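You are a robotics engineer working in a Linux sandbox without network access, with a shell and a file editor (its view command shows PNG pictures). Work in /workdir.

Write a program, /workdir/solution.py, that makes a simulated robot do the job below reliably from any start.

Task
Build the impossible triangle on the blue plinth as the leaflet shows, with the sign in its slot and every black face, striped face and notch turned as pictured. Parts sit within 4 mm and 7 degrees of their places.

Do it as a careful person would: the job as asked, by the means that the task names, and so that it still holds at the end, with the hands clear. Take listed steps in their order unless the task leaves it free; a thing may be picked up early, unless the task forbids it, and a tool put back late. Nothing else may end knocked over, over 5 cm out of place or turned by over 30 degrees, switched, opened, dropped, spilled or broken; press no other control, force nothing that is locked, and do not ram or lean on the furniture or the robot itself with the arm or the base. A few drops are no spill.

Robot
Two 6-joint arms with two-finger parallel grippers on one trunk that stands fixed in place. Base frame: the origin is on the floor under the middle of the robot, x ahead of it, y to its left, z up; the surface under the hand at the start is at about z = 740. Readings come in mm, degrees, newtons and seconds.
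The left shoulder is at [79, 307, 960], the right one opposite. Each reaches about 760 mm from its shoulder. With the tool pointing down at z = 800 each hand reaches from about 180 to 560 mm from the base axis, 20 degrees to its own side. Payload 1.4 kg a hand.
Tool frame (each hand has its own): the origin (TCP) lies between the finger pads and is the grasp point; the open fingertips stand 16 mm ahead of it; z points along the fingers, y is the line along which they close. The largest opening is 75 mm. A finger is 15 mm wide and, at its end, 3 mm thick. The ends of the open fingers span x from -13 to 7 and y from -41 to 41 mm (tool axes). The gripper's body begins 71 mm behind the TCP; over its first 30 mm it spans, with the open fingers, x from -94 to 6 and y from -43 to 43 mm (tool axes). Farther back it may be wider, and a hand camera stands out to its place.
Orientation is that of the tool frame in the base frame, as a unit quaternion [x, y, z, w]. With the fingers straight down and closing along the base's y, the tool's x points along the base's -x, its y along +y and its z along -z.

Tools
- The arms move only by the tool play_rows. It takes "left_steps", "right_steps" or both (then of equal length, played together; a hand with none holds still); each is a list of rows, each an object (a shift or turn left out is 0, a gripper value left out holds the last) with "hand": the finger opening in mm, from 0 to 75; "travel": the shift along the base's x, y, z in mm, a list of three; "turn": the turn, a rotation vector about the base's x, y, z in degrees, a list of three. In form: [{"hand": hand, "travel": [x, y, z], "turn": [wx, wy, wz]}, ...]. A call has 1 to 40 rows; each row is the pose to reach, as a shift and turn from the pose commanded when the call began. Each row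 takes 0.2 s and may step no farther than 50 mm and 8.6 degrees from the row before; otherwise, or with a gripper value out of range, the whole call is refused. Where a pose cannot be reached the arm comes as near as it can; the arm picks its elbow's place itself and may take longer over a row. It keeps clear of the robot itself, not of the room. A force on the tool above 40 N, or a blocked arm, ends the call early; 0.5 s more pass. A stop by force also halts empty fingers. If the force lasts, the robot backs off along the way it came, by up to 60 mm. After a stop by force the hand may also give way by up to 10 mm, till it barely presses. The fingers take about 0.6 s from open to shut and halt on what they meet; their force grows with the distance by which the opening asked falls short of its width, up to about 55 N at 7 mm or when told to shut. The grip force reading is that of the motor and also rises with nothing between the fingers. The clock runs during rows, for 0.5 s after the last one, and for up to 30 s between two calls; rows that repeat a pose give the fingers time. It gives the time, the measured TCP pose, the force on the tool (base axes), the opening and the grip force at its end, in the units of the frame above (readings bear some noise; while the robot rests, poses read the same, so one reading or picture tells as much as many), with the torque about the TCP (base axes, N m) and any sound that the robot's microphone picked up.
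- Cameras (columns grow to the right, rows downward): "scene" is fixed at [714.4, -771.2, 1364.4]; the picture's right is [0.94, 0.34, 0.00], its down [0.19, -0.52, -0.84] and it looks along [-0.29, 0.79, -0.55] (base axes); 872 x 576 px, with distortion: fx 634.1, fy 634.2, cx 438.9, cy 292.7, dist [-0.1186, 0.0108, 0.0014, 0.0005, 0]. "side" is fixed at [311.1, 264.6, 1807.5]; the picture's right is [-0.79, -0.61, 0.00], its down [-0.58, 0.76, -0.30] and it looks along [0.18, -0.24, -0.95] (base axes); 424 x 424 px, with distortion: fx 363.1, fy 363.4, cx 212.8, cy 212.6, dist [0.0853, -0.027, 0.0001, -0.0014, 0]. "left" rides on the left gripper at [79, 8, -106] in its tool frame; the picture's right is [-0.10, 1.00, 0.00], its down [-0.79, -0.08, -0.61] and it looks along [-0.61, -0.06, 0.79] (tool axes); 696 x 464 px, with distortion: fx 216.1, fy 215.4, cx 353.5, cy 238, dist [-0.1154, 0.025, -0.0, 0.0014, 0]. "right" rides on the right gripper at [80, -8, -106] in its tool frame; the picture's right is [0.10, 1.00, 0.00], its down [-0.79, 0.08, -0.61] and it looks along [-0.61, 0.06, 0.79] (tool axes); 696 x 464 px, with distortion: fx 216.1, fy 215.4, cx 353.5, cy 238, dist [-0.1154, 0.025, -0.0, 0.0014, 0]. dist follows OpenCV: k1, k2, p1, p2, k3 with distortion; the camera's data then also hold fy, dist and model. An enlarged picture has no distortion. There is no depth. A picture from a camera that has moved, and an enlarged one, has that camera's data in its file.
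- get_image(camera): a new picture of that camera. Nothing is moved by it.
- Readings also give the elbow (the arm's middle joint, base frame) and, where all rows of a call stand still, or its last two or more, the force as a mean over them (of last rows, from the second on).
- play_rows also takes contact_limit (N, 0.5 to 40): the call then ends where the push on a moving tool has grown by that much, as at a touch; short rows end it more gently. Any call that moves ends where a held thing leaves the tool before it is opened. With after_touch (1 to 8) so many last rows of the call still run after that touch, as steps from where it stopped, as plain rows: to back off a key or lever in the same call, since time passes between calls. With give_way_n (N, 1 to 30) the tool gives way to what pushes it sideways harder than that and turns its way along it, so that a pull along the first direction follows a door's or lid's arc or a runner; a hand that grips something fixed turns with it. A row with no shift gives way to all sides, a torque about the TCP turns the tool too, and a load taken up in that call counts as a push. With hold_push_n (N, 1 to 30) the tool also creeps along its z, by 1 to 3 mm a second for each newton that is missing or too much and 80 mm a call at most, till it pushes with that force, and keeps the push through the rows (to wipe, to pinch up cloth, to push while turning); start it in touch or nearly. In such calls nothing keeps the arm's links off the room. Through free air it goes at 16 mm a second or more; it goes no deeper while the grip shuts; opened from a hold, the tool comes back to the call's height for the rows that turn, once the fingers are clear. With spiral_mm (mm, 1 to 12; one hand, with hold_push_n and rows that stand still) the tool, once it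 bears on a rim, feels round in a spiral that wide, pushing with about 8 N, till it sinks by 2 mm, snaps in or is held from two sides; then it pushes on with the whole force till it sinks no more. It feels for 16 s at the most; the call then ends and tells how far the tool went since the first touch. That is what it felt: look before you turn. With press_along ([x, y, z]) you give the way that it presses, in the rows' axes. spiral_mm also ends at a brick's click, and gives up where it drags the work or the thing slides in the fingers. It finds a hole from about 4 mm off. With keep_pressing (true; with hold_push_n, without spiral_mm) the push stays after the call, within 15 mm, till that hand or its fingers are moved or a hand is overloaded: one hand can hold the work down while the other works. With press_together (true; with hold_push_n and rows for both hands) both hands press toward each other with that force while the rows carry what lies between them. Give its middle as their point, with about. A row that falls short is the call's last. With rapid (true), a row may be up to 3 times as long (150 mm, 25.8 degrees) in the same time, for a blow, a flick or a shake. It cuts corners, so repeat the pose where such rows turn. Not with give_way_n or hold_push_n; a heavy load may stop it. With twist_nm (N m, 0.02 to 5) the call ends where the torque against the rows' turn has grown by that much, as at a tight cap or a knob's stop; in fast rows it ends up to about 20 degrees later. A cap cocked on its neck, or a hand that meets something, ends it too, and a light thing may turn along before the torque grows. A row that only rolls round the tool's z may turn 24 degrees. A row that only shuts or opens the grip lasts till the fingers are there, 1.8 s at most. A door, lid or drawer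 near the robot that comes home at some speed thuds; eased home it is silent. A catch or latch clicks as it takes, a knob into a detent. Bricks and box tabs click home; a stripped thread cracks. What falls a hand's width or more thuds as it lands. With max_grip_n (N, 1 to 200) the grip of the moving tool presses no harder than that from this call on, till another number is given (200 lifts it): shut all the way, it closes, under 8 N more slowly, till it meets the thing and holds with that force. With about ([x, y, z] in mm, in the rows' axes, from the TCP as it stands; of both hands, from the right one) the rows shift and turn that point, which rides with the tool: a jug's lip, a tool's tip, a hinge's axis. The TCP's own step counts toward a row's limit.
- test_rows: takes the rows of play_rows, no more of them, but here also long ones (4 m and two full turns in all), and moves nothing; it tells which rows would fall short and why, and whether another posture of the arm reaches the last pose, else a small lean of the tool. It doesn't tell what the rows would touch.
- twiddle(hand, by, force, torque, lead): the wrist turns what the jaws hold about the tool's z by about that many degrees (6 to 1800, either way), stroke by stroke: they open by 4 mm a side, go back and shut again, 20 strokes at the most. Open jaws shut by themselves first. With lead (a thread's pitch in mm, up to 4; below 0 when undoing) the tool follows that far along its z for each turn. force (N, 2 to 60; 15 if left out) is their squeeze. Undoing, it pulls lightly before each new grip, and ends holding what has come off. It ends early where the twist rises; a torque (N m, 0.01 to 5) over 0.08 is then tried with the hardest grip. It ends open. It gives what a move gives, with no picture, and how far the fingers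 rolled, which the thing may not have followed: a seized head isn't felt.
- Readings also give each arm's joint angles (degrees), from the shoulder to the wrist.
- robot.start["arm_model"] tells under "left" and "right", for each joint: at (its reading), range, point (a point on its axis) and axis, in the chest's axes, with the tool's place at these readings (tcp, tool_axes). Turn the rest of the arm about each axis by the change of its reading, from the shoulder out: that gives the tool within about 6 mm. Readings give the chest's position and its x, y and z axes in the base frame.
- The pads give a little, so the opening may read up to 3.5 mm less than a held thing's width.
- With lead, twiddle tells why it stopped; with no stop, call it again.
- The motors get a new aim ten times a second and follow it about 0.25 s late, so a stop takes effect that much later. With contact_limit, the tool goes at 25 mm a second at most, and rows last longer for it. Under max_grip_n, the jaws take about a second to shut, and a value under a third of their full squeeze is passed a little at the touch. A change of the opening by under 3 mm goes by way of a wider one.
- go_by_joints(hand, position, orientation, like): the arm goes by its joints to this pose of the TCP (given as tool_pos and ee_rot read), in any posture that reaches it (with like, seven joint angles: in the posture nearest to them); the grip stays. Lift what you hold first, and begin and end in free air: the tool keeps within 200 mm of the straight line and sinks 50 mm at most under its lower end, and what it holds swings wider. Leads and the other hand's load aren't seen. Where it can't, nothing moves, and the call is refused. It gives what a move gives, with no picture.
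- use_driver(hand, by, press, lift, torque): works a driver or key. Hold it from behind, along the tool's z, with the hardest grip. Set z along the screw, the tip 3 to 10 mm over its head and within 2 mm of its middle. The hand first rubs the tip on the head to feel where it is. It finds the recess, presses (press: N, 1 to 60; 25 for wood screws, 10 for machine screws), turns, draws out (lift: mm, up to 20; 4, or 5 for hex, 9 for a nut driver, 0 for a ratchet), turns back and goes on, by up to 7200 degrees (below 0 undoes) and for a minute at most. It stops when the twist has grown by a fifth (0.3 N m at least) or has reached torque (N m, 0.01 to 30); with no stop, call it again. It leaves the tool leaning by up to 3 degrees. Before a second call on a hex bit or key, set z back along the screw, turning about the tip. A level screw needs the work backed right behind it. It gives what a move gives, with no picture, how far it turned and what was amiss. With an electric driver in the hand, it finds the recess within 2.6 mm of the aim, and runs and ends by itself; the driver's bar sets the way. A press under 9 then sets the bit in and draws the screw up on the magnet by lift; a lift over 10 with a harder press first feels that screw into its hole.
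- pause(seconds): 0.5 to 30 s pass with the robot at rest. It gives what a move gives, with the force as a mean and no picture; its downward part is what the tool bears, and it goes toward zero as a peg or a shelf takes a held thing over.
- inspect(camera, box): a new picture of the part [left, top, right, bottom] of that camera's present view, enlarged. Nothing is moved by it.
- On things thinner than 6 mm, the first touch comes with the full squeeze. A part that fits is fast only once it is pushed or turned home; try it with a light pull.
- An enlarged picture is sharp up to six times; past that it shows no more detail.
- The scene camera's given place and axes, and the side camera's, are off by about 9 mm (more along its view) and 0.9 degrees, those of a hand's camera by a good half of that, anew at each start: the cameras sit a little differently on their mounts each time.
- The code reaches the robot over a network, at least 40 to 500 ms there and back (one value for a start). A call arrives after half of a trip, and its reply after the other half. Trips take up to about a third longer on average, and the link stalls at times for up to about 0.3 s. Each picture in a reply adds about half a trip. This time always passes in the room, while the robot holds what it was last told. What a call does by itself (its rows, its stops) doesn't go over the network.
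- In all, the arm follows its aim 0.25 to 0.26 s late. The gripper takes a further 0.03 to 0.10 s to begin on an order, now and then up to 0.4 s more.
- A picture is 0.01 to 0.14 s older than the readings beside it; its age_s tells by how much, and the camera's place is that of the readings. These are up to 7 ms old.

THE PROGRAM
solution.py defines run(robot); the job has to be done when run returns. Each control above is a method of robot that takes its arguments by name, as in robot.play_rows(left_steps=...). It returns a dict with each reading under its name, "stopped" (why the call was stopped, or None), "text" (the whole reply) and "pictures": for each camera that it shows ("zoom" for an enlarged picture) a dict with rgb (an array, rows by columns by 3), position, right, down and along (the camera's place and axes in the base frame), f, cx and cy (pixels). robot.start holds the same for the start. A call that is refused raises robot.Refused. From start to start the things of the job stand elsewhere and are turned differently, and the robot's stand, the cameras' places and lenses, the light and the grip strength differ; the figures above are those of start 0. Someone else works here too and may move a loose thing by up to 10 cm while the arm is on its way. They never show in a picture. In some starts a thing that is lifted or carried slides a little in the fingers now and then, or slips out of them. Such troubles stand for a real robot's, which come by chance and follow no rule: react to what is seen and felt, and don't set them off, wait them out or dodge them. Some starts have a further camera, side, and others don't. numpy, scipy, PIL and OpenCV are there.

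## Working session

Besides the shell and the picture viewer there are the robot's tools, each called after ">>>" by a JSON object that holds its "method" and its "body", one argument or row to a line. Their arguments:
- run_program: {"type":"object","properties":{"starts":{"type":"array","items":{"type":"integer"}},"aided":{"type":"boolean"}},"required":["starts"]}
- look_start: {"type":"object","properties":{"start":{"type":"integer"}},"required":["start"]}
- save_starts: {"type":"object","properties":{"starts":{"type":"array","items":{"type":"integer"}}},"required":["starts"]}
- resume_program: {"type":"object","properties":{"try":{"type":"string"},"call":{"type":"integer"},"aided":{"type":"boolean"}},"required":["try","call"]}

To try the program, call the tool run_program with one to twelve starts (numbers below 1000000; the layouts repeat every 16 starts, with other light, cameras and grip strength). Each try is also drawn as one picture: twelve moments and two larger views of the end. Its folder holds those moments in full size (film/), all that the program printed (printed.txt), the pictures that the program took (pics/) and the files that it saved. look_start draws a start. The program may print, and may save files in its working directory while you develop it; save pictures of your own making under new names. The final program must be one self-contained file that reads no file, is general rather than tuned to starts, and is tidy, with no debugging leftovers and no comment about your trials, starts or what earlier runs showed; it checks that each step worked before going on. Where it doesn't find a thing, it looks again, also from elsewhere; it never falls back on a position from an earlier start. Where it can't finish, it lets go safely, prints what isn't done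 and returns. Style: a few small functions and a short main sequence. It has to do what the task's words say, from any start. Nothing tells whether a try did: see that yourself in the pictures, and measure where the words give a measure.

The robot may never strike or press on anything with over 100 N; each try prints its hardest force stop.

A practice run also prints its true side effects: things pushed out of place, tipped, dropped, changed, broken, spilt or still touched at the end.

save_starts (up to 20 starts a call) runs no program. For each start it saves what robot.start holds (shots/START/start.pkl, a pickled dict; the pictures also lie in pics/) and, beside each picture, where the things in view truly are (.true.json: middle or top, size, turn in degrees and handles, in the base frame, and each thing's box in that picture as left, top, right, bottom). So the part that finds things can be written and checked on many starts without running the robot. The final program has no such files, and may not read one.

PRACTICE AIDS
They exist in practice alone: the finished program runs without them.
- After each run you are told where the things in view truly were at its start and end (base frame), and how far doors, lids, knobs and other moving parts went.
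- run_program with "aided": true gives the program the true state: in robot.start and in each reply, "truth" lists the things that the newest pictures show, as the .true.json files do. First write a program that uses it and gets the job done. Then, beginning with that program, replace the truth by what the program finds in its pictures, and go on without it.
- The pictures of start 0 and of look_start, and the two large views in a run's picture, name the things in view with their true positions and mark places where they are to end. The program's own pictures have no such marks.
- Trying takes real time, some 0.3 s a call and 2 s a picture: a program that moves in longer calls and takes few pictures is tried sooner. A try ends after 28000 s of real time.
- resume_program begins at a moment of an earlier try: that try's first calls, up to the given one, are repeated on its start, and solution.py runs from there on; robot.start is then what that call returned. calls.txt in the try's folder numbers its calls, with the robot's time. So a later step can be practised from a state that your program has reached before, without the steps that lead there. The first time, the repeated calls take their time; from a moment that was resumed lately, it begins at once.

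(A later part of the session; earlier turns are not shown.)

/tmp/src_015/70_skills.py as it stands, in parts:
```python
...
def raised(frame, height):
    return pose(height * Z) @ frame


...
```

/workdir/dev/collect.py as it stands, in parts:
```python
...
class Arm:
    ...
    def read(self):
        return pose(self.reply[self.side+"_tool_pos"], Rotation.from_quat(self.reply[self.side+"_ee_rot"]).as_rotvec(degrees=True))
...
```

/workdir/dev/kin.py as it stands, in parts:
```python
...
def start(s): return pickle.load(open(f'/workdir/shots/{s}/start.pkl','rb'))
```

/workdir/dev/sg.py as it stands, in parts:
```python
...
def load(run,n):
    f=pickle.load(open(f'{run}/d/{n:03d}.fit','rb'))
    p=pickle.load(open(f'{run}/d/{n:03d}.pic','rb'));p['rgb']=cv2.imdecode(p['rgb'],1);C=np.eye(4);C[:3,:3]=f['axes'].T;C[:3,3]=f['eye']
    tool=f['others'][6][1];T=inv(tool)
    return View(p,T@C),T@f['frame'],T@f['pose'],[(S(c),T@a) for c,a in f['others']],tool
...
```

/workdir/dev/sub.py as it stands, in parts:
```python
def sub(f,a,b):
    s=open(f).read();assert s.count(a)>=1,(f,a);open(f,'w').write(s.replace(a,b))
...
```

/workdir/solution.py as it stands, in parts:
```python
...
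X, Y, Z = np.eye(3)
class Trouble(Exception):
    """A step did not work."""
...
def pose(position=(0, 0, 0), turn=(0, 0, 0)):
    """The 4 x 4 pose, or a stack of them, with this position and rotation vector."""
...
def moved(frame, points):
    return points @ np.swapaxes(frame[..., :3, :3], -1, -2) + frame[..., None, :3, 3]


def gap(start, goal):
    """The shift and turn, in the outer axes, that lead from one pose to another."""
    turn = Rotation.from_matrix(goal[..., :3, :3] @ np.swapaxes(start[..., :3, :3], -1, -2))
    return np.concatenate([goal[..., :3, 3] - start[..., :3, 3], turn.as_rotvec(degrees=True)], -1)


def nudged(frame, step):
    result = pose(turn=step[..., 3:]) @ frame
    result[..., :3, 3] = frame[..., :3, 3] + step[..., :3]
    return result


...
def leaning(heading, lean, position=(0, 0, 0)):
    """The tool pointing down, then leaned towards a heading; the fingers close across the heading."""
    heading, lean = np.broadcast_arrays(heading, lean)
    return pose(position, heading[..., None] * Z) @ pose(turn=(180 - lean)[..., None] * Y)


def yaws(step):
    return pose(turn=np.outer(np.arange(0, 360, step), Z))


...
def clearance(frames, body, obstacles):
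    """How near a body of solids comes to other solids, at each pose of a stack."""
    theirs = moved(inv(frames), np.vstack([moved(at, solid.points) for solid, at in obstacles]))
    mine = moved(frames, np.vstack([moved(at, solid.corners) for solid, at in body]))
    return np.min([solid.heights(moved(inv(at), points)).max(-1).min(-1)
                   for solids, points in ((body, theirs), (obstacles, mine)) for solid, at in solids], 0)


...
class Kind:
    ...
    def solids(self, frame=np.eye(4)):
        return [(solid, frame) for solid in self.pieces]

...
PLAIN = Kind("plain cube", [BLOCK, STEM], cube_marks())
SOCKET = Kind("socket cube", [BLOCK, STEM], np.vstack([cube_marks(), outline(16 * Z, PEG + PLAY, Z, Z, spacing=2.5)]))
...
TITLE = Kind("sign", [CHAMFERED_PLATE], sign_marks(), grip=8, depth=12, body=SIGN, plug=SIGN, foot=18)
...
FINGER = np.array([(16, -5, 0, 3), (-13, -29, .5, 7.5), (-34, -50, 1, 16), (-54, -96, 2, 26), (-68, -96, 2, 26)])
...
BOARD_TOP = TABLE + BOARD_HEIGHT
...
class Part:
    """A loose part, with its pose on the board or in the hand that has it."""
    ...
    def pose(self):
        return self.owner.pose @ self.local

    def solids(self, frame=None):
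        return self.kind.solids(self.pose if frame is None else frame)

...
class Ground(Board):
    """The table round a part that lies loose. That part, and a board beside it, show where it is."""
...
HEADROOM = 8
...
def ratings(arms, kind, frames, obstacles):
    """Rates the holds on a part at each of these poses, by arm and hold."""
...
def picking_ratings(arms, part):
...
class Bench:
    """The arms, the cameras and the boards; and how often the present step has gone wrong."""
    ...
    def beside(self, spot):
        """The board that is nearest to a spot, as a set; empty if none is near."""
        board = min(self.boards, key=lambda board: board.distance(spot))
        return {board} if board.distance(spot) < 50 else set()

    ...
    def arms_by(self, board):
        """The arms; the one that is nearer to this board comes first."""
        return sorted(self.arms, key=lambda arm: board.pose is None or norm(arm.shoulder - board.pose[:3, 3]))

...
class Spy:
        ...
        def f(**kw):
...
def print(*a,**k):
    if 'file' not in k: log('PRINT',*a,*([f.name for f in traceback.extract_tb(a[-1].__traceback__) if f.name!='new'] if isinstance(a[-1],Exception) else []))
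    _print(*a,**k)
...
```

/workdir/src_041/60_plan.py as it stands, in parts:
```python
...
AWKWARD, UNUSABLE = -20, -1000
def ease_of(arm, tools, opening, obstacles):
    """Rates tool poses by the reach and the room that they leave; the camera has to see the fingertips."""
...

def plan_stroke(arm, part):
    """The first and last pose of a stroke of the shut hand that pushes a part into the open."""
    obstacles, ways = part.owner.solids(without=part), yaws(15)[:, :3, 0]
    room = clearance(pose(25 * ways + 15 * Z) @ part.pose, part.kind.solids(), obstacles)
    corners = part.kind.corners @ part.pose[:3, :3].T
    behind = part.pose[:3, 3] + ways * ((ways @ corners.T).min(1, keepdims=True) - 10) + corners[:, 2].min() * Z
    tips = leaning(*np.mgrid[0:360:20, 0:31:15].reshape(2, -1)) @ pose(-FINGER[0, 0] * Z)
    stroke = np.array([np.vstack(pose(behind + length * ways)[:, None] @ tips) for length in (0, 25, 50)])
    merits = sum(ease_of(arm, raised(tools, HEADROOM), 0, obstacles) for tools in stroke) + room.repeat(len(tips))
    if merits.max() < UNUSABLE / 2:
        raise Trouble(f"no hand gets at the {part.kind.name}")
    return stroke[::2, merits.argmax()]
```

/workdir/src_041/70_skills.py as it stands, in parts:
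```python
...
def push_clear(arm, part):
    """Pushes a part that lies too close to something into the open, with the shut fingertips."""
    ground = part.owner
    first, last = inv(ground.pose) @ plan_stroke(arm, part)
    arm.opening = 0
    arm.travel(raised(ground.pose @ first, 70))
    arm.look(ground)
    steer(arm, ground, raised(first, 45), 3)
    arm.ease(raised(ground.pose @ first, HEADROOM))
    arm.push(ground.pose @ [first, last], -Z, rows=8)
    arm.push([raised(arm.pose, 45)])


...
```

```bash
cd /workdir && cat dev/build.sh && dev/build.sh && cp solution.py /tmp/sol.py && cat > /tmp/t_stroke.py <<'E'
import pickle,sys,time
exec(open('/tmp/sol.py').read())
np.set_printoptions(precision=0,suppress=True,linewidth=220)
class R:
    def __init__(s,n): s.start=pickle.load(open(f'/workdir/shots/{n}/start.pkl','rb'))
def scene(n,boards,pos,peg,y,kind=SOCKET):
    b=Bench(R(n))
    for bd,(x,yy,t) in zip(b.boards,boards): bd.pose=pose((x,yy,BOARD_TOP),t*Z)
    z=-np.array(peg,float);z/=norm(z);y=np.array(y,float);f=np.eye(4);f[:3,:3]=np.array([np.cross(y,z),y,z]).T;f[:3,3]=pos
    g=Ground(f[:3,3],b.boards,b.beside(f[:3,3]));p=Part(kind,g,inv(g.pose)@f);b.stray=p
    return b,p
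S=[scene(10,[(587.6,10.9,-129),(467,-207,-94),(496.3,300.3,-79.7)],(589.6,510.2,756),(-.4,.9,0),(0,0,1)),
   scene(7,[(549.5,57.1,-152.7),(397,-221,-77),(493.1,293.9,-117.5)],(617.9,255.9,756),(0,1,0),(0,0,1)),
   scene(7,[(549.5,57.1,-152.7),(397,-221,-77),(493.1,293.9,-117.5)],(635.4,203.6,756),(0,1,0),(0,0,1))]
if __name__=='__main__':
  for b,p in S:
    arm=b.arms[0];ways=yaws(30)[:,:3,0];ob=p.owner.solids(without=p)
    print('now',picking_ratings(b.arms,p).max(), norm((p.pose[:3,3]-arm.shoulder)[:2]))
    print('room',clearance(pose(25*ways+15*Z)@p.pose,p.kind.solids(),ob))
    for d in (40,80):
        t=time.time();print(d,ratings([arm],p.kind,pose(d*ways+HEADROOM*Z)@p.pose,ob).max((1,2)),time.time()-t)
    print('turn',ratings([arm],p.kind,[nudged(p.pose,np.array([0,0,8,0,0,a])) for a in range(-90,91,15)],ob).max((1,2)))
    print('turn free',ratings([arm],p.kind,[nudged(p.pose,np.array([0,0,8,0,0,a])) for a in range(-90,91,15)],ob[:1]).max((1,2)))
E
python3 /tmp/t_stroke.py
```

```text
#!/bin/bash
# usage: build.sh [extra files...]
cd /workdir
python3 - "$@" <<'PY'
import sys,glob
s='\n\n\n'.join(open(f).read().strip('\n') for f in sorted(glob.glob('src/*.py'))+sys.argv[1:])+'\n'
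open('solution.py','w').write(s);compile(s,'solution.py','exec');exec(s,{'__name__':'x'});print(len(s.split('\n')),'lines')
PY
1368 lines
now -1000.125 569.8681136403404
room [15. 15. 15. 15. 15. 15. 15. 15. 15. 15. 15. 15.]
40 [-1000. -1000. -1000. -1000. -1000. -1000. -1000. -1000. -1000. -1000. -1000. -1000.] 0.1396186351776123
80 [-1000. -1000. -1000. -1000. -1000.   -47.   -15.   -12.   -16. -1000. -1000. -1000.] 0.7586455345153809
turn [   -7.    -7.    -7.    -7.   -14. -1000. -1000. -1000.    -8.    -7.    -7.    -7.    -7.]
turn free [   -7.    -7.    -7.    -7.   -10. -1000. -1000. -1000.    -8.    -7.    -7.    -7.    -7.]
now -1000.125 559.3880128712091
room [15. 15. 11.  0. -9. -9. -9. -2.  7. 15. 15. 15.]
40 [-1000. -1000. -1000. -1000. -1000. -1000. -1000. -1000. -1000. -1000. -1000. -1000.] 0.2141721248626709
80 [-1000. -1000. -1000. -1000. -1000. -1000. -1000. -1000.   -27. -1000. -1000. -1000.] 0.7315104007720947
turn [   -8.   -15.   -36.   -40.   -21. -1000. -1000.   -38.    -8.   -31.   -13.   -10.   -10.]
turn free [   -7.    -7.    -7.    -7.   -10. -1000. -1000.   -30.    -8.    -7.    -7.    -7.    -7.]
now -1000.125 583.1774633368474
room [15. 15. 15. 15. 15. 15.  7.  5.  7. 15. 15. 15.]
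40 [-1000. -1000. -1000. -1000. -1000. -1000. -1000. -1000. -1000. -1000. -1000. -1000.] 0.13947677612304688
80 [-1000. -1000. -1000. -1000. -1000. -1000. -1000. -1000. -1000. -1000. -1000. -1000.] 0.38719749450683594
turn [   -7.    -7.    -7.   -11. -1000. -1000. -1000.   -56.    -9.   -10.   -12.   -11.    -7.]
turn free [   -7.    -7.    -7.    -9. -1000. -1000. -1000.   -55.    -8.    -7.    -7.    -7.    -7.]
```

```bash
cd /workdir && for r in 036_start8004 039_start115 040_start8004; do echo == $r; dev/L $r 'LOCATED|FALLEN|STROKE' | grep -B4 -A4 -m1 STROKE; done; grep -n 'call' runs/041_start138/calls.txt | head -3; sed -n '28,36p' runs/041_start138/calls.txt | cut -c1-150;  sed -n '28,36p' runs/041_start135/calls.txt | cut -c1-150; head -3 runs/039_start115/printed.txt runs/040_start8004/printed.txt; head -3 runs/039_start115/calls.txt runs/040_start8004/calls.txt | cut -c1-200
```

```text
== 036_start8004
 111 c6 p4 LOCATED plinth [545.5 17.5 -118.4]
 111 c8 p6 LOCATED holder [461.7 -313.4 -93.7]
 111 c10 p8 LOCATED holder [461.4 249.0 -74.6]
 181 c37 p24 FALLEN [503.5 -394.5 754.4] peg [1.0 -0.2 -0.1] y [-0.0 -0.5 0.8]
 181 c37 p24 STROKE right [-9.1 -33.8 0.0] [495.8 -396.5 771.2] [0.5 0.1 -0.9]
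 223 c48 p28 LOCATED plinth [545.5 17.4 -118.4]
 223 c50 p30 LOCATED holder [457.1 -312.6 -93.4]
 223 c52 p32 LOCATED holder [460.5 248.2 -74.6]
 264 c67 p41 FALLEN [497.9 -394.6 752.6] peg [1.0 -0.1 -0.0] y [-0.0 -0.5 0.8]
== 039_start115
 88 c6 p4 LOCATED plinth [581.4 2.5 -133.9]
 88 c8 p6 LOCATED holder [445.1 -315.8 -116.4]
 88 c12 p10 LOCATED holder [385.3 254.9 -67.8]
 132 c27 p19 FALLEN [477.6 -331.8 769.1] peg [1.0 -0.1 -0.2] y [0.2 -0.0 1.0]
 132 c27 p19 STROKE right [43.3 -25.0] [441.4 -311.7 778.4] [0.2 -0.1 -1.0]
 181 c39 p23 LOCATED plinth [581.4 2.5 -133.9]
 181 c41 p25 LOCATED holder [445.7 -317.0 -116.4]
 181 c45 p29 LOCATED holder [391.1 256.5 -67.8]
 288 c84 p52 FALLEN [507.3 -342.7 767.0] peg [0.9 -0.3 -0.0] y [0.0 -0.0 1.0]
== 040_start8004
 111 c6 p4 LOCATED plinth [545.5 17.5 -118.4]
 111 c8 p6 LOCATED holder [461.6 -313.4 -93.7]
 111 c10 p8 LOCATED holder [461.3 248.9 -74.6]
 181 c37 p24 FALLEN [503.6 -394.4 754.3] peg [1.0 -0.2 -0.1] y [-0.0 -0.5 0.8]
 181 c37 p24 STROKE right [50.0 0.0] [467.1 -394.4 752.5] [0.3 0.0 -1.0]
 220 c44 p27 LOCATED plinth [545.5 17.4 -118.4]
 220 c46 p29 LOCATED holder [456.5 -312.8 -93.4]
 220 c48 p31 LOCATED holder [460.6 248.2 -74.6]
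 286 c74 p46 FALLEN [498.9 -393.1 753.7] peg [1.0 -0.2 -0.1] y [-0.0 -0.5 0.8]
28 62.9 s play_rows
29 64.6 s play_rows
30 66.6 s play_rows
31 68.4 s play_rows
32 70.4 s play_rows
33 72.5 s play_rows
34 77.8 s play_rows
35 78.2 s get_image
36 78.9 s inspect
28 48.3 s play_rows
29 49.7 s play_rows
30 51.0 s play_rows
31 52.6 s play_rows
32 54.1 s play_rows
33 55.7 s play_rows
34 60.5 s play_rows
35 60.5 s get_image
36 60.7 s inspect
==> runs/039_start115/printed.txt <==
Trouble: no hand can bring the sign to its place
Trouble: the left hand does not get to its place
The triangle is built.

==> runs/040_start8004/printed.txt <==
Trouble: the fallen part is not where it was
Trouble: no hand can bring the sign to its place
Trouble: the fallen part is not where it was
==> runs/039_start115/calls.txt <==
1 5.7 s play_rows
2 9.6 s play_rows
3 9.8 s inspect

==> runs/040_start8004/calls.txt <==
1 3.5 s play_rows
2 7.3 s play_rows
3 7.5 s inspect
```

```bash
cd /workdir && python3 - <<'E'
f='src/60_plan.py'
s=open(f).read()
i=s.index('def plan_stroke')
s=s[:i]+'''def strokes_at(part):
    """Strokes at a part's middle or ends: where each starts, with x as its way, and about where it leaves the part."""
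    for way, side in itertools.product(pose(part.pose[:3, 3]) @ yaws(20), (-1, 0, 1)):
        x, y, z = moved(inv(way) @ part.pose, part.kind.corners).T
        aside = .7 * side * max(side * y)
        if not side or abs(aside) > 15:
            effect = pose((40 - abs(aside)) * X, -1.5 * aside * Z)
            yield way @ pose((min(x) - 10, aside, min(z))), way @ effect @ inv(way) @ part.pose


def plan_stroke(arm, part):
    """The first and last pose of a stroke of the shut hand that shifts or turns a part so that it can be grasped."""
    obstacles = part.owner.solids(without=part)
    starts, results = np.swapaxes(list(strokes_at(part)), 0, 1)
    gains = ratings([arm], part.kind, raised(results, HEADROOM), obstacles).max((1, 2)).clip(-120)
    gains += 2 * clearance(raised(results, 15), part.kind.solids(), obstacles)
    tips = leaning(*np.mgrid[0:360:20, 0:31:15].reshape(2, -1)) @ pose(-FINGER[0, 0] * Z)
    stroke = np.array([np.vstack(pose(moved(starts, length * X[None])) @ tips) for length in (0, 25, 50)])
    merits = sum(ease_of(arm, raised(tools, HEADROOM), 0, obstacles) for tools in stroke) + gains.repeat(len(tips))
    if merits.max() < UNUSABLE / 2:
        raise Trouble(f"no hand gets at the {part.kind.name}")
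    return stroke[::2, merits.argmax()]
'''
open(f,'w').write(s)
exec(open('dev/sub.py').read())
sub('src/70_skills.py','Pushes a part that lies too close to something into the open, with the shut fingertips.',"Pushes a part that can't be grasped as it lies, with the shut fingertips.")
E
dev/build.sh && cp solution.py /tmp/sol.py && cat > /tmp/t2.py <<'E'
__name__='x';exec(open('/tmp/t_stroke.py').read())
np.set_printoptions(precision=1)
S+=[scene(4,[(545.5,17.5,-118.4),(461.6,-313.4,-93.7),(461.3,248.9,-74.6)],(503.6,-394.4,756),(1,-.07,0),(0,0,1),PLAIN),
    scene(4,[(545.5,17.5,-118.4),(461.6,-313.4,-93.7),(461.3,248.9,-74.6)],(346,-305.4,756),(.07,1,0),(0,0,1),PLAIN),
    scene(4,[(545.5,17.5,-118.4),(461.6,-313.4,-93.7),(461.3,248.9,-74.6)],(226,-305.4,756),(.07,1,0),(0,0,1),PLAIN),
    scene(3,[(581.4,2.5,-133.9),(445.1,-315.8,-116.4),(385.3,254.9,-67.8)],(477.6,-331.8,767),(1,-.1,0),(0,0,1),TITLE)]
for b,p in S:
    arm=b.arms_by(p.owner)[0];t=time.time()
    try: r=plan_stroke(arm,p)
    except Trouble as e: print(e);continue
    w=gap(*r)[:2]/50;d=(r[0]@pose(16*Z))[:2,3]-p.pose[:2,3]
    print(p.pose[:3,3],picking_ratings(b.arms,p).max(),'way',w,'aside %.0f'%(w[0]*d[1]-w[1]*d[0]),'z',r[0][:3,2],'y',r[0][:3,1],len(list(strokes_at(p))),'%.1fs'%(time.time()-t))
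E
python3 /tmp/t2.py
```

```text
1378 linesTraceback (most recent call last):
  File "/tmp/t2.py", line 9, in <module>
    try: r=plan_stroke(arm,p)
           ~~~~~~~~~~~^^^^^^^
  File "<string>", line 921, in plan_stroke
  File "<string>", line 27, in pose
  File "scipy/spatial/transform/_rotation.pyx", line 1280, in scipy.spatial.transform._rotation.Rotation.from_rotvec
ValueError: Expected `rot_vec` to have shape (3,) or (N, 3), got (38, 1, 3)
```

```bash
cd /workdir && python3 - <<'E'
exec(open('dev/sub.py').read())
sub('src/60_plan.py','np.vstack(pose(moved(starts, length * X[None])) @ tips)','np.vstack(starts[:, None] @ pose(length * X) @ tips)')
E
dev/build.sh && cp solution.py /tmp/sol.py && python3 /tmp/t2.py
```

```text
1378 lines
[589.6 510.2 756. ] -1000.125 way [0.5 0.9] aside 26 z [ 0.5  0.2 -0.9] y [-0.3  0.9  0. ] 38 3.8s
[617.9 255.9 756. ] -1000.125 way [0.5 0.9] aside 18 z [ 0.4  0.3 -0.9] y [-0.6  0.8  0. ] 40 4.3s
[635.4 203.6 756. ] -1000.125 way [-0.8 -0.6] aside -25 z [ 0.5  0.2 -0.9] y [-0.3  0.9  0. ] 40 2.8s
[ 503.6 -394.4  756. ] -1000.125 way [ 0.8 -0.6] aside -16 z [ 0.5  0.2 -0.9] y [-0.3  0.9  0. ] 38 12.1s
[ 346.  -305.4  756. ] -1000.125 way [-0.5  0.9] aside 16 z [ 0.  -0.3 -1. ] y [1.  0.2 0. ] 38 15.7s
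[ 226.  -305.4  756. ] -10.800861793349243 way [ 0.5 -0.9] aside 20 z [ 0.  0. -1.] y [-1.   0.2  0. ] 38 10.9s
[ 477.6 -331.8  767. ] -1000.125 way [ 0.9 -0.3] aside 0 z [ 0.2 -0.2 -1. ] y [0.6 0.8 0. ] 50 13.9s
```

```bash
cd /workdir && python3 - <<'E'
exec(open('dev/sub.py').read())
sub('src/60_plan.py','abs(aside) > 15','abs(aside) > 17')
E
dev/build.sh && cp solution.py /tmp/sol.py && python3 /tmp/t2.py
cat > dev/second.py <<'E'
_build=build
def build(bench,todo):
    if len(todo)>1: todo[:]=[1]
    _build(bench,todo)
TRIES_A_STEP=5
E
dev/build.sh dev/hooks.py dev/second.py dev/resume.py; dev/L 041_start138 'TODO|DROPPED'; dev/L 041_start135 'TODO|DROPPED'
```

```text
1378 lines
[589.6 510.2 756. ] -1000.125 way [0.5 0.9] aside 26 z [ 0.5  0.2 -0.9] y [-0.3  0.9  0. ] 30 3.2s
[617.9 255.9 756. ] -1000.125 way [0.5 0.9] aside 18 z [ 0.4  0.3 -0.9] y [-0.6  0.8  0. ] 32 3.2s
[635.4 203.6 756. ] -1000.125 way [-0.8 -0.6] aside -25 z [ 0.5  0.2 -0.9] y [-0.3  0.9  0. ] 32 2.2s
[ 503.6 -394.4  756. ] -1000.125 way [-1.  0.] aside -0 z [ 0.3 -0.  -1. ] y [0. 1. 0.] 30 8.6s
[ 346.  -305.4  756. ] -1000.125 way [-0.2  1. ] aside -0 z [ 0.   0.3 -1. ] y [-1.   0.2  0. ] 30 12.4s
[ 226.  -305.4  756. ] -10.800861793349243 way [ 0.5 -0.9] aside 20 z [ 0.  0. -1.] y [-1.   0.2  0. ] 30 10.0s
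[ 477.6 -331.8  767. ] -1000.125 way [ 0.9 -0.3] aside 0 z [ 0.2 -0.2 -1. ] y [0.6 0.8 0. ] 46 13.4s
1489 lines
 0 c0 p0 TODO [1, 2, 3]
 68 c31 p17 DROPPED socket cube [44.0 8.5]
 0 c0 p0 TODO [1, 2]
 53 c31 p17 DROPPED socket cube [21.6 -30.9]
 1320 c381 p239 DROPPED plain cube [3.9 -23.9]
```

>>> {"method": "resume_program", "body": {
  "try": "041_start138",
  "call": 31
}}

```text
start 138: the program ran to its end; ended at 426 s after 118 calls; force stops 0; side effects: none; picture: runs/042_start138/film.png
truly, at the start (base frame, mm): plinth middle [583.0, 16.0, 752.0], turned -129.0 degrees; plain cube middle [433.0, 260.0, 779.0], turned -80.0 degrees; socket cube middle [466.0, -166.0, 779.0], turned -4.0 degrees; plain cube middle [421.0, 329.0, 779.0], turned 10.0 degrees; plain cube middle [396.0, -160.0, 779.0], turned -94.0 degrees; plain cube middle [502.0, 272.0, 779.0], turned 10.0 degrees; plain cube middle [391.0, -230.0, 779.0], turned -94.0 degrees; plain cube middle [568.0, 284.0, 779.0], turned -80.0 degrees; socket cube middle [490.0, 341.0, 779.0], turned -80.0 degrees; notched cube middle [461.0, -235.0, 779.0], turned -94.0 degrees; title sign middle [530.0, -206.0, 768.0], turned -94.0 degrees; cube holder middle [494.0, 306.0, 752.0], turned -80.0 degrees; sign holder middle [461.0, -200.0, 752.0], turned -94.0 degrees
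truly, at the end (base frame, mm): plinth middle [582.0, 16.0, 752.0], turned -129.0 degrees; plain cube middle [433.0, 260.0, 779.0], turned -80.0 degrees; socket cube middle [466.0, -166.0, 779.0], turned -4.0 degrees; plain cube middle [421.0, 329.0, 779.0], turned 10.0 degrees; plain cube middle [396.0, -160.0, 779.0], turned -94.0 degrees; plain cube middle [502.0, 272.0, 779.0], turned 10.0 degrees; plain cube middle [391.0, -230.0, 779.0], turned -94.0 degrees; plain cube middle [568.0, 284.0, 779.0], turned -80.0 degrees; socket cube middle [489.0, 7.0, 779.0], turned -129.0 degrees; notched cube middle [461.0, -235.0, 779.0], turned -94.0 degrees; title sign middle [530.0, -206.0, 768.0], turned -94.0 degrees; cube holder middle [494.0, 306.0, 752.0], turned -80.0 degrees; sign holder middle [461.0, -200.0, 752.0], turned -94.0 degrees
Trouble: no hand can bring the socket cube to its place
Trouble: no hand can bring the socket cube to its place
The triangle is built.
ran to end, robot time 426.0 real 569 cpu 208
```

>>> {"method": "resume_program", "body": {
  "try": "041_start135",
  "call": 31
}}

```text
start 135: the program ran to its end; ended at 700 s after 212 calls; force stops 0; side effects: none; picture: runs/043_start135/film.png
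truly, at the start (base frame, mm): plinth middle [548.0, 52.0, 752.0], turned -153.0 degrees; plain cube middle [418.0, 292.0, 779.0], turned -118.0 degrees; socket cube middle [389.0, -189.0, 779.0], turned 12.0 degrees; plain cube middle [451.0, 354.0, 779.0], turned -28.0 degrees; plain cube middle [321.0, -204.0, 779.0], turned -78.0 degrees; plain cube middle [480.0, 259.0, 779.0], turned -28.0 degrees; plain cube middle [336.0, -273.0, 779.0], turned -78.0 degrees; plain cube middle [539.0, 228.0, 779.0], turned -118.0 degrees; socket cube middle [512.0, 321.0, 779.0], turned -118.0 degrees; notched cube middle [404.0, -258.0, 779.0], turned -78.0 degrees; title sign middle [462.0, -209.0, 768.0], turned -78.0 degrees; sign holder middle [394.0, -224.0, 752.0], turned -78.0 degrees; cube holder middle [494.0, 291.0, 752.0], turned -118.0 degrees
truly, at the end (base frame, mm): plinth middle [547.0, 53.0, 752.0], turned -153.0 degrees; plain cube middle [417.0, 291.0, 779.0], turned -118.0 degrees; socket cube middle [389.0, -189.0, 779.0], turned 12.0 degrees; plain cube middle [450.0, 353.0, 779.0], turned -28.0 degrees; plain cube middle [321.0, -204.0, 779.0], turned -78.0 degrees; plain cube middle [477.0, 255.0, 779.0], turned -28.0 degrees; plain cube middle [336.0, -273.0, 779.0], turned -78.0 degrees; plain cube middle [539.0, 227.0, 779.0], turned -119.0 degrees; socket cube middle [459.0, 82.0, 779.0], turned -153.0 degrees; notched cube middle [404.0, -258.0, 779.0], turned -78.0 degrees; title sign middle [462.0, -209.0, 768.0], turned -78.0 degrees; sign holder middle [394.0, -224.0, 752.0], turned -78.0 degrees; cube holder middle [494.0, 290.0, 752.0], turned -118.0 degrees
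Trouble: the holder is not where it was
Trouble: the fallen part is not where it was
Trouble: no hand gets at the socket cube
Trouble: no hand can bring the socket cube to its place
The triangle is built.
ran to end, robot time 700.1 real 1077 cpu 434
```

```bash
cd /workdir && dev/L 042_start138 'FALLEN|STROKE|PRINT Tr|GRASP|DETOUR'; echo; dev/L 043_start135 'FALLEN|STROKE|PRINT Tr|GRASP|DETOUR'
```

```text
 119 c23 p17 FALLEN [588.7 504.3 756.0] peg [-0.3 0.9 -0.0] y [0.0 -0.0 -1.0]
 119 c23 p17 STROKE left [25.0 43.3] [543.3 485.8 753.9] [0.5 0.2 -0.9]
 174 c32 p20 PRINT Trouble: no hand can bring the socket cube to its place worked build build add_part next_move plan_move best_grasp
 220 c52 p33 FALLEN [598.7 510.2 756.0] peg [-0.2 1.0 -0.0] y [0.0 -0.0 -1.0]
 220 c52 p33 STROKE left [25.0 43.3] [556.0 490.2 753.9] [0.5 0.2 -0.9]
 272 c59 p35 PRINT Trouble: no hand can bring the socket cube to its place worked build build add_part next_move plan_move best_grasp
 319 c79 p48 FALLEN [614.2 520.0 756.0] peg [0.1 1.0 -0.0] y [-0.0 0.0 1.0]
 319 c79 p48 GRASP socket cube left merit -74.6 head 270 lean 50 w 32.0 

 83 c17 p12 PRINT Trouble: the holder is not where it was worked build build survey take_stock overlook look
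 123 c40 p28 FALLEN [604.3 227.1 756.0] peg [0.1 1.0 -0.0] y [-0.0 0.0 1.0]
 123 c40 p28 STROKE left [-8.7 -49.2] [607.2 283.6 753.9] [0.4 -0.3 -0.9]
 170 c42 p29 PRINT Trouble: the fallen part is not where it was worked build build add_part next_move push_clear look
 206 c63 p43 FALLEN [664.0 186.5 756.0] peg [0.1 1.0 -0.0] y [-0.0 0.0 1.0]
 251 c64 p43 PRINT Trouble: no hand gets at the socket cube worked build build add_part next_move push_clear plan_stroke
 340 c97 p69 FALLEN [664.7 185.8 756.0] peg [0.1 1.0 0.0] y [-0.0 -0.0 1.0]
 340 c97 p69 STROKE left [-38.3 -32.1] [675.2 235.0 753.9] [0.5 -0.2 -0.9]
 399 c106 p72 PRINT Trouble: no hand can bring the socket cube to its place worked build build add_part next_move plan_move best_grasp
 484 c141 p97 FALLEN [662.3 171.5 756.0] peg [-0.4 0.9 -0.0] y [-0.0 0.0 1.0]
 484 c141 p97 GRASP socket cube left merit -86.3 head 270 lean 135 w 32.0 
 484 c141 p97 DETOUR fallen part [280.0 -75.0 756.0] peg [-0.0 1.0 -0.0]
 561 c161 p105 GRASP socket cube left merit -49.9 head 270 lean 95 w 32.0 
 561 c161 p105 DETOUR fallen part [280.0 100.0 756.0] peg [-0.9 -0.5 -0.0]
 621 c177 p111 GRASP socket cube left merit -38.7 head 270 lean 50 w 32.0 
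```

```bash
cd /workdir && dev/build.sh && cp -r src src_044 && cp solution.py final_c.py && grep -nE 'DBG|open\(|pickle|truth|log\(|imwrite|time\.' solution.py; awk 'length>120' solution.py | wc -l; python3 -m pyflakes solution.py 2>&1 | head; cat src/30_vision.py src/38_search.py
```

```text
1378 lines
0
python3.13: No module named pyflakes
# ---------------------------------------------------------------- fitting shapes to pictures

Fit = collections.namedtuple("Fit", "pose found shown")
Fit.share = property(lambda fit: fit.found / max(fit.shown, 1))
Fit.score = property(lambda fit: 2 * fit.found - fit.shown)
best_of = functools.partial(max, key=lambda fit: fit.score)
RANDOM = np.random.default_rng(0)


def camera_pose(picture):
    axes = np.array([picture["right"], picture["down"], picture["along"]])
    return pose(picture["position"], Rotation.from_matrix(axes.T).as_rotvec(degrees=True))


class View:
    """A picture, with the pose that its camera is taken to have."""

    def __init__(self, picture, camera):
        self.rgb = cv2.GaussianBlur(np.asarray(picture["rgb"], np.float32), (0, 0), .6)
        self.size = np.array(self.rgb.shape[1::-1])
        self.focal = np.array([picture["f"], picture.get("fy", picture["f"])])
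        self.centre = np.array([picture["cx"], picture["cy"]])
        self.dist = np.array(picture.get("dist", np.zeros(5)), float)
        self.move_to(camera)

    def move_to(self, camera):
        self.eye, self.axes = camera[:3, 3], camera[:3, :3].T

    def pixels(self, points):
        local = (points - self.eye) @ self.axes.T
        flat = np.clip(local[..., :2] / np.maximum(local[..., 2:], 1), -9, 9)
        square = (flat ** 2).sum(-1, keepdims=True)
        return flat * (1 + self.dist[0] * square + self.dist[1] * square ** 2) * self.focal + self.centre

    def contains(self, pixels):
        return ((pixels > 3) & (pixels < self.size - 4)).all(-1)

    def colours(self, pixels):
        table = pixels.reshape(len(pixels), -1, 2).astype(np.float32)
        found = cv2.remap(self.rgb, table, None, cv2.INTER_CUBIC, borderMode=cv2.BORDER_REPLICATE)
        return found.reshape(pixels.shape[:-1] + (3,))


class Camera:
    """A fixed camera."""

    def __init__(self, robot, name):
        self.robot, self.name, self.lens = robot, name, robot.start["pictures"][name]

    def call(self, control, **arguments):
        try:
            return getattr(self.robot, control)(**arguments)
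        except self.robot.Refused as refusal:
            raise Trouble(refusal) from refusal

    def place(self, picture=None):
        return camera_pose(picture or self.lens)

    def view(self, box=None):
        if box is None:
            picture = self.call("get_image", camera=self.name)["pictures"][self.name]
        else:
            height, width = np.shape(self.lens["rgb"])[:2]
            box = np.clip(box, [0, 0, 30, 30], [width - 30, height - 30, width, height]).round().astype(int).tolist()
            picture = self.call("inspect", camera=self.name, box=box)["pictures"]["zoom"]
        return View(picture, self.place(picture))

    def close_up(self, frame, size):
        """An enlarged view of a box of this size round a pose."""
        pixels = View(self.lens, self.place()).pixels(moved(frame, box_corners(0, size)))
        return self.view([*pixels.min(0), *pixels.max(0)])


def placed(marks, frame):
    result = marks.copy()
    result[:, :TINT] = marks[:, :TINT] @ frame[:3, :3].T
    result[:, POINT] += frame[:3, 3]
    return result


def hidden(eye, points, solids, margin):
    result = np.zeros(len(points), bool)
    for solid, frame in solids:
        result |= solid.hides(moved(inv(frame), eye), moved(inv(frame), points), margin)
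    return result


def in_sight(view, marks, own, frame, others):
    """The marks that the camera sees of a thing at this pose, past its own and other solids."""
    eye = moved(inv(frame), view.eye[None])[0]
    rays = eye - marks[:, POINT]
    rays /= norm(rays, axis=1, keepdims=True)
    front, back = (rays * marks[:, FRONT]).sum(1), (rays * marks[:, BACK]).sum(1)
    marks = marks[(front > np.where(back, .01, .1)) & (back < .01)]
    points = moved(frame, marks[:, POINT])
    return marks[view.contains(view.pixels(points)) & ~hidden(eye, marks[:, POINT], own, -.2)
                 & ~hidden(view.eye, points, others, .7)]


def edge_axes(view, marks):
    """Each placed mark's pixel, its ways along and across the edge there, and its room in pixels."""
    pixels = view.pixels(marks[:, POINT])
    along = view.pixels(marks[:, POINT] + marks[:, ALONG]) - pixels
    along /= norm(along, axis=1, keepdims=True) + 1e-9
    across = along[:, ::-1] * (1, -1)
    room = ((view.pixels(marks[:, POINT] + marks[:, ACROSS] / 100) - pixels) * across).sum(1) * 100
    return pixels, along, across * np.sign(room)[:, None], np.abs(room)


def edge_offsets(view, marks, radius):
    """How far across each placed mark its edge lies in the picture, how clear it is, and which way."""
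    pixels, along, across, room = edge_axes(view, marks)
    steps = np.arange(-radius - 1.5, radius + 1.6, .5)
    lines = pixels[:, None] + steps[:, None] * across[:, None]
    colours = np.mean([view.colours(lines + k * along[:, None]) for k in (-1.5, 0, 1.5)], 0)
    level = (colours * marks[:, None, TINT]).sum(-1)
    rise = level[:, 4:] - level[:, :-4]
    before, peak, after = rise[:, :-2], rise[:, 1:-1], rise[:, 2:]
    clarity = np.clip(peak / (colours[:, 3:-3].mean(-1) + 25) * 8 - .4, 0, 1) * (peak >= before) * (peak > after)
    clarity *= (peak > .3 * peak.max(1, keepdims=True)) * (room > 2 * radius)[:, None]
    best = np.arange(len(marks)), (clarity * (1.5 - np.abs(steps[3:-3]) / radius)).argmax(1)
    fine = (after - before)[best] / np.maximum((2 * peak - before - after)[best], 1e-6) / 4
    return steps[3:-3][best[1]] + np.clip(fine, -.25, .25), clarity[best], across


def rough_fit(view, marks, frames, pivot, spread, reach):
    """Breeds poses from the given ones, till the colours differ most across the marks."""
    marks = marks[norm(marks[:, ACROSS], axis=1) > 10]
    marks = marks[RANDOM.permutation(len(marks))[:130]]
    for scale in .68 ** np.arange(7):
        frames = frames[RANDOM.integers(len(frames), size=max(len(frames), 260))]
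        steps = RANDOM.normal(size=(len(frames), 6)) * spread * scale
        frames = pose(pivot + steps[:, :3], steps[:, 3:]) @ pose(-pivot) @ frames
        way = marks[:, ACROSS] / 50 * reach * scale * RANDOM.uniform(.5, 1.5, (len(marks), 1))
        inner, outer = (view.colours(view.pixels(moved(frames, marks[:, POINT] + k * way))) for k in (-1, 1))
        rise = ((outer - inner) * marks[:, TINT]).sum(-1) / ((outer + inner).mean(-1) + 50)
        frames = frames[np.argsort(-np.clip(rise * 6, -.3, 1).sum(1))[:16]]
    return frames[0]


def fine_fit(view, marks, own, frame, others, spread, radii=(10, 6, 3, 2, 2)):
    """Lays the marks on their edges; spread tells how far from the given pose the thing may be."""
    expected = frame
    for index, radius in enumerate(radii):
        if index in (0, len(radii) - 2):
            shown = in_sight(view, marks, own, frame, others)
        if len(shown) < 8:
            return Fit(expected, 0, len(shown))
        offsets, clarity, across = edge_offsets(view, placed(shown, frame), radius)
        trials = view.pixels(moved(nudged(frame, np.eye(7, 6, -1) * .01), shown[:, POINT]))
        rates = ((trials[1:] - trials[0]) * across).sum(-1).T * 100
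        left = offsets
        for scale in radius * np.array([.7, .5, .3, .2]):
            weight = clarity / (1 + (left / scale) ** 2) ** 2 / (radius / 2) ** 2
            step = np.linalg.solve(rates.T * weight @ rates + np.diag(spread ** -2.),
                                   rates.T @ (weight * offsets) + gap(frame, expected) / spread ** 2)
            left = offsets - rates @ step
        frame = nudged(frame, step)
    usable = edge_axes(view, placed(shown, frame))[3] > 2 * radii[-1]
    return Fit(frame, int(((clarity > .2) & (np.abs(left) < 1.2)).sum()), int(usable.sum()))


def best_fit(view, marks, own, frame, others, spread, pivot=None, reach=8, rounds=4):
    """Fits a shape near a pose, and searches round that pose while the fit is poor."""
    best = fine_fit(view, marks, own, frame, others, 2 * spread)
    shown = in_sight(view, marks, own, frame, others)
    for scale, enough in ((1, .8), (1.6, .7), (2.2, .65), (2.8, .6))[:rounds]:
        if best.share < enough and len(shown) > 15:
            guess = rough_fit(view, shown, frame[None], frame[:3, 3] if pivot is None else pivot, spread * scale, reach)
            best = best_of([best, fine_fit(view, marks, own, guess, others, 2 * spread)])
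    return best
# ---------------------------------------------------------------- searching

def looks_like(thing, colours):
    """Where a map of the table, in shares of the table's own colour, may show a kind of board or part."""
    red, green, blue = np.moveaxis(colours, -1, 0)
    blueness = (blue - red) / (red + green + blue + .5)
    if isinstance(thing, Pattern):
        return blueness * np.sign(thing.tint[0]) > .08
    if thing is TITLE:
        return blue < .55 * green - .05
    surroundings = cv2.medianBlur(np.uint8(100 * green.clip(0, 2)), 25) / 100
    return (np.abs(green - surroundings) > .15) & (np.abs(blueness - .02) < .1)


def coloured_spots(view, thing, size, known=(), least=.1):
    """The places on the table that have a thing's colour, past the known solids; the likeliest first."""
    grid = np.stack(np.meshgrid(np.arange(150, 780, 4), np.arange(-600, 600, 4), BOARD_TOP), -1)[:, :, 0]
    pixels = view.pixels(grid)
    colours, seen = view.colours(pixels), view.contains(pixels)
    if not seen.any():
        return []
    alike = seen & looks_like(thing, colours / (np.percentile(colours[seen], 65, axis=0) + 1))
    alike[alike] = ~hidden(view.eye, grid[alike], known, 3)
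    share = cv2.GaussianBlur(np.float32(alike), (0, 0), size / 11, borderType=cv2.BORDER_CONSTANT)
    peaks = (share == cv2.dilate(share, np.ones((size // 4 + 1, size // 4 + 1)))) & (share > least)
    return grid[peaks][np.argsort(-share[peaks])]


def fit_any_turn(view, marks, own, starts, others, twins=yaws(90), spread=(20, 20, 0, 0, 0, 12)):
    """Fits a shape near one of these poses, at any heading; then tries the turns that leave it much alike."""
    fits = [Fit(starts[0], 0, len(marks))]
    for start, heading in itertools.product(starts, range(0, 360, 30)):
        frame = nudged(start, np.append(0 * Z, heading * Z))
        shown = in_sight(view, marks, own, frame, others)
        if len(shown) > 30:
            frame = rough_fit(view, shown, frame[None], frame[:3, 3], np.array(spread), .8 * spread[0])
            fits.append(fine_fit(view, marks, own, frame, others, np.repeat([20., 4], 3), (14, 10, 6, 3, 2, 2)))
    return best_of(best_fit(view, marks, own, twin, others, np.repeat([4., 1.5], 3))
                   for twin in best_of(fits).pose @ twins)


def resting(kind, frame, eye):
    """A part's pose, slid along the line of sight till it rests on the table, and till it rests on a board."""
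    ray = frame[:3, 3] - eye
    return [pose(ray / ray[2] * gap(frame, kind.lying(frame, height))[2]) @ frame for height in (TABLE, BOARD_TOP)]


def lettering(view, frame):
    """How much print there is on the upper half of the sign at this pose."""
    rows = np.array([(x, 0, z) for z in range(3, 13) for x in range(-15, 16)])
    return np.median(np.abs(np.diff(view.colours(view.pixels(moved(frame, rows))) @ LIGHTER)))


def settled(view, kind, frame):
    """A fitted pose, with the sign's print uppermost on it, and laid flat on its support if it nearly is."""
    if kind is TITLE:
        frame = max(frame, frame @ pose(turn=180 * Y), key=functools.partial(lettering, view))
    up = frame[:3, :3] @ np.trunc(frame[2, :3] / np.cos(np.radians(10)))
    rests = resting(kind, nudged(frame, np.append(0 * Z, np.degrees(np.cross(up, Z)))), view.eye)
    return next((flat for flat in rests if up.any() and -6 < gap(frame, flat)[2] < 12), frame)


def loose_pose(camera, kind, spot, others):
    """The pose of a part that lies about at a spot, or None. It takes a picture that shows all of the part."""
    for _ in range(2):
        view = camera.close_up(pose(spot), (100, 100, 80))
        starts = [frame for face in FACES for frame in resting(kind, pose(spot) @ face, view.eye)]
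        fit = fit_any_turn(view, kind.marks, kind.solids(), starts, others, np.vstack(yaws(90)[:, None] @ FACES),
                           (10, 10, 5, 8, 8, 12))
        if fit.share < .72 or fit.found < 42:
            break
        if view.contains(view.pixels(moved(fit.pose @ FACES, kind.corners))).all():
            return settled(view, kind, fit.pose)
        spot = fit.pose[:3, 3]
    return None


def identify(view, board, choices, others):
    """The kind and pose of the part that stands on a board, out of some kinds with their places; or None."""
    guesses = [(kind, kind.seated(x, y, 0, yaw)) for kind, x, y in choices for yaw in kind.yaws]
    frame, foot = board.pose, moved(board.pose, np.array([[*choices[0][1:], 0]]))[0]
    for method, options in ((best_fit, dict(pivot=foot, reach=4, rounds=1)), (fine_fit, dict(radii=(3, 2, 2)))):
        fits = [method(view, kind.marks, kind.solids(), frame @ local, others, np.repeat([.7, 3], 3), **options)
                for kind, local in guesses]
        best = int(np.argmax([fit.score for fit in fits]))
        frame = fits[best].pose @ inv(guesses[best][1])
    return guesses[best] if fits[best].found > 16 + .3 * fits[best].shown else None
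```

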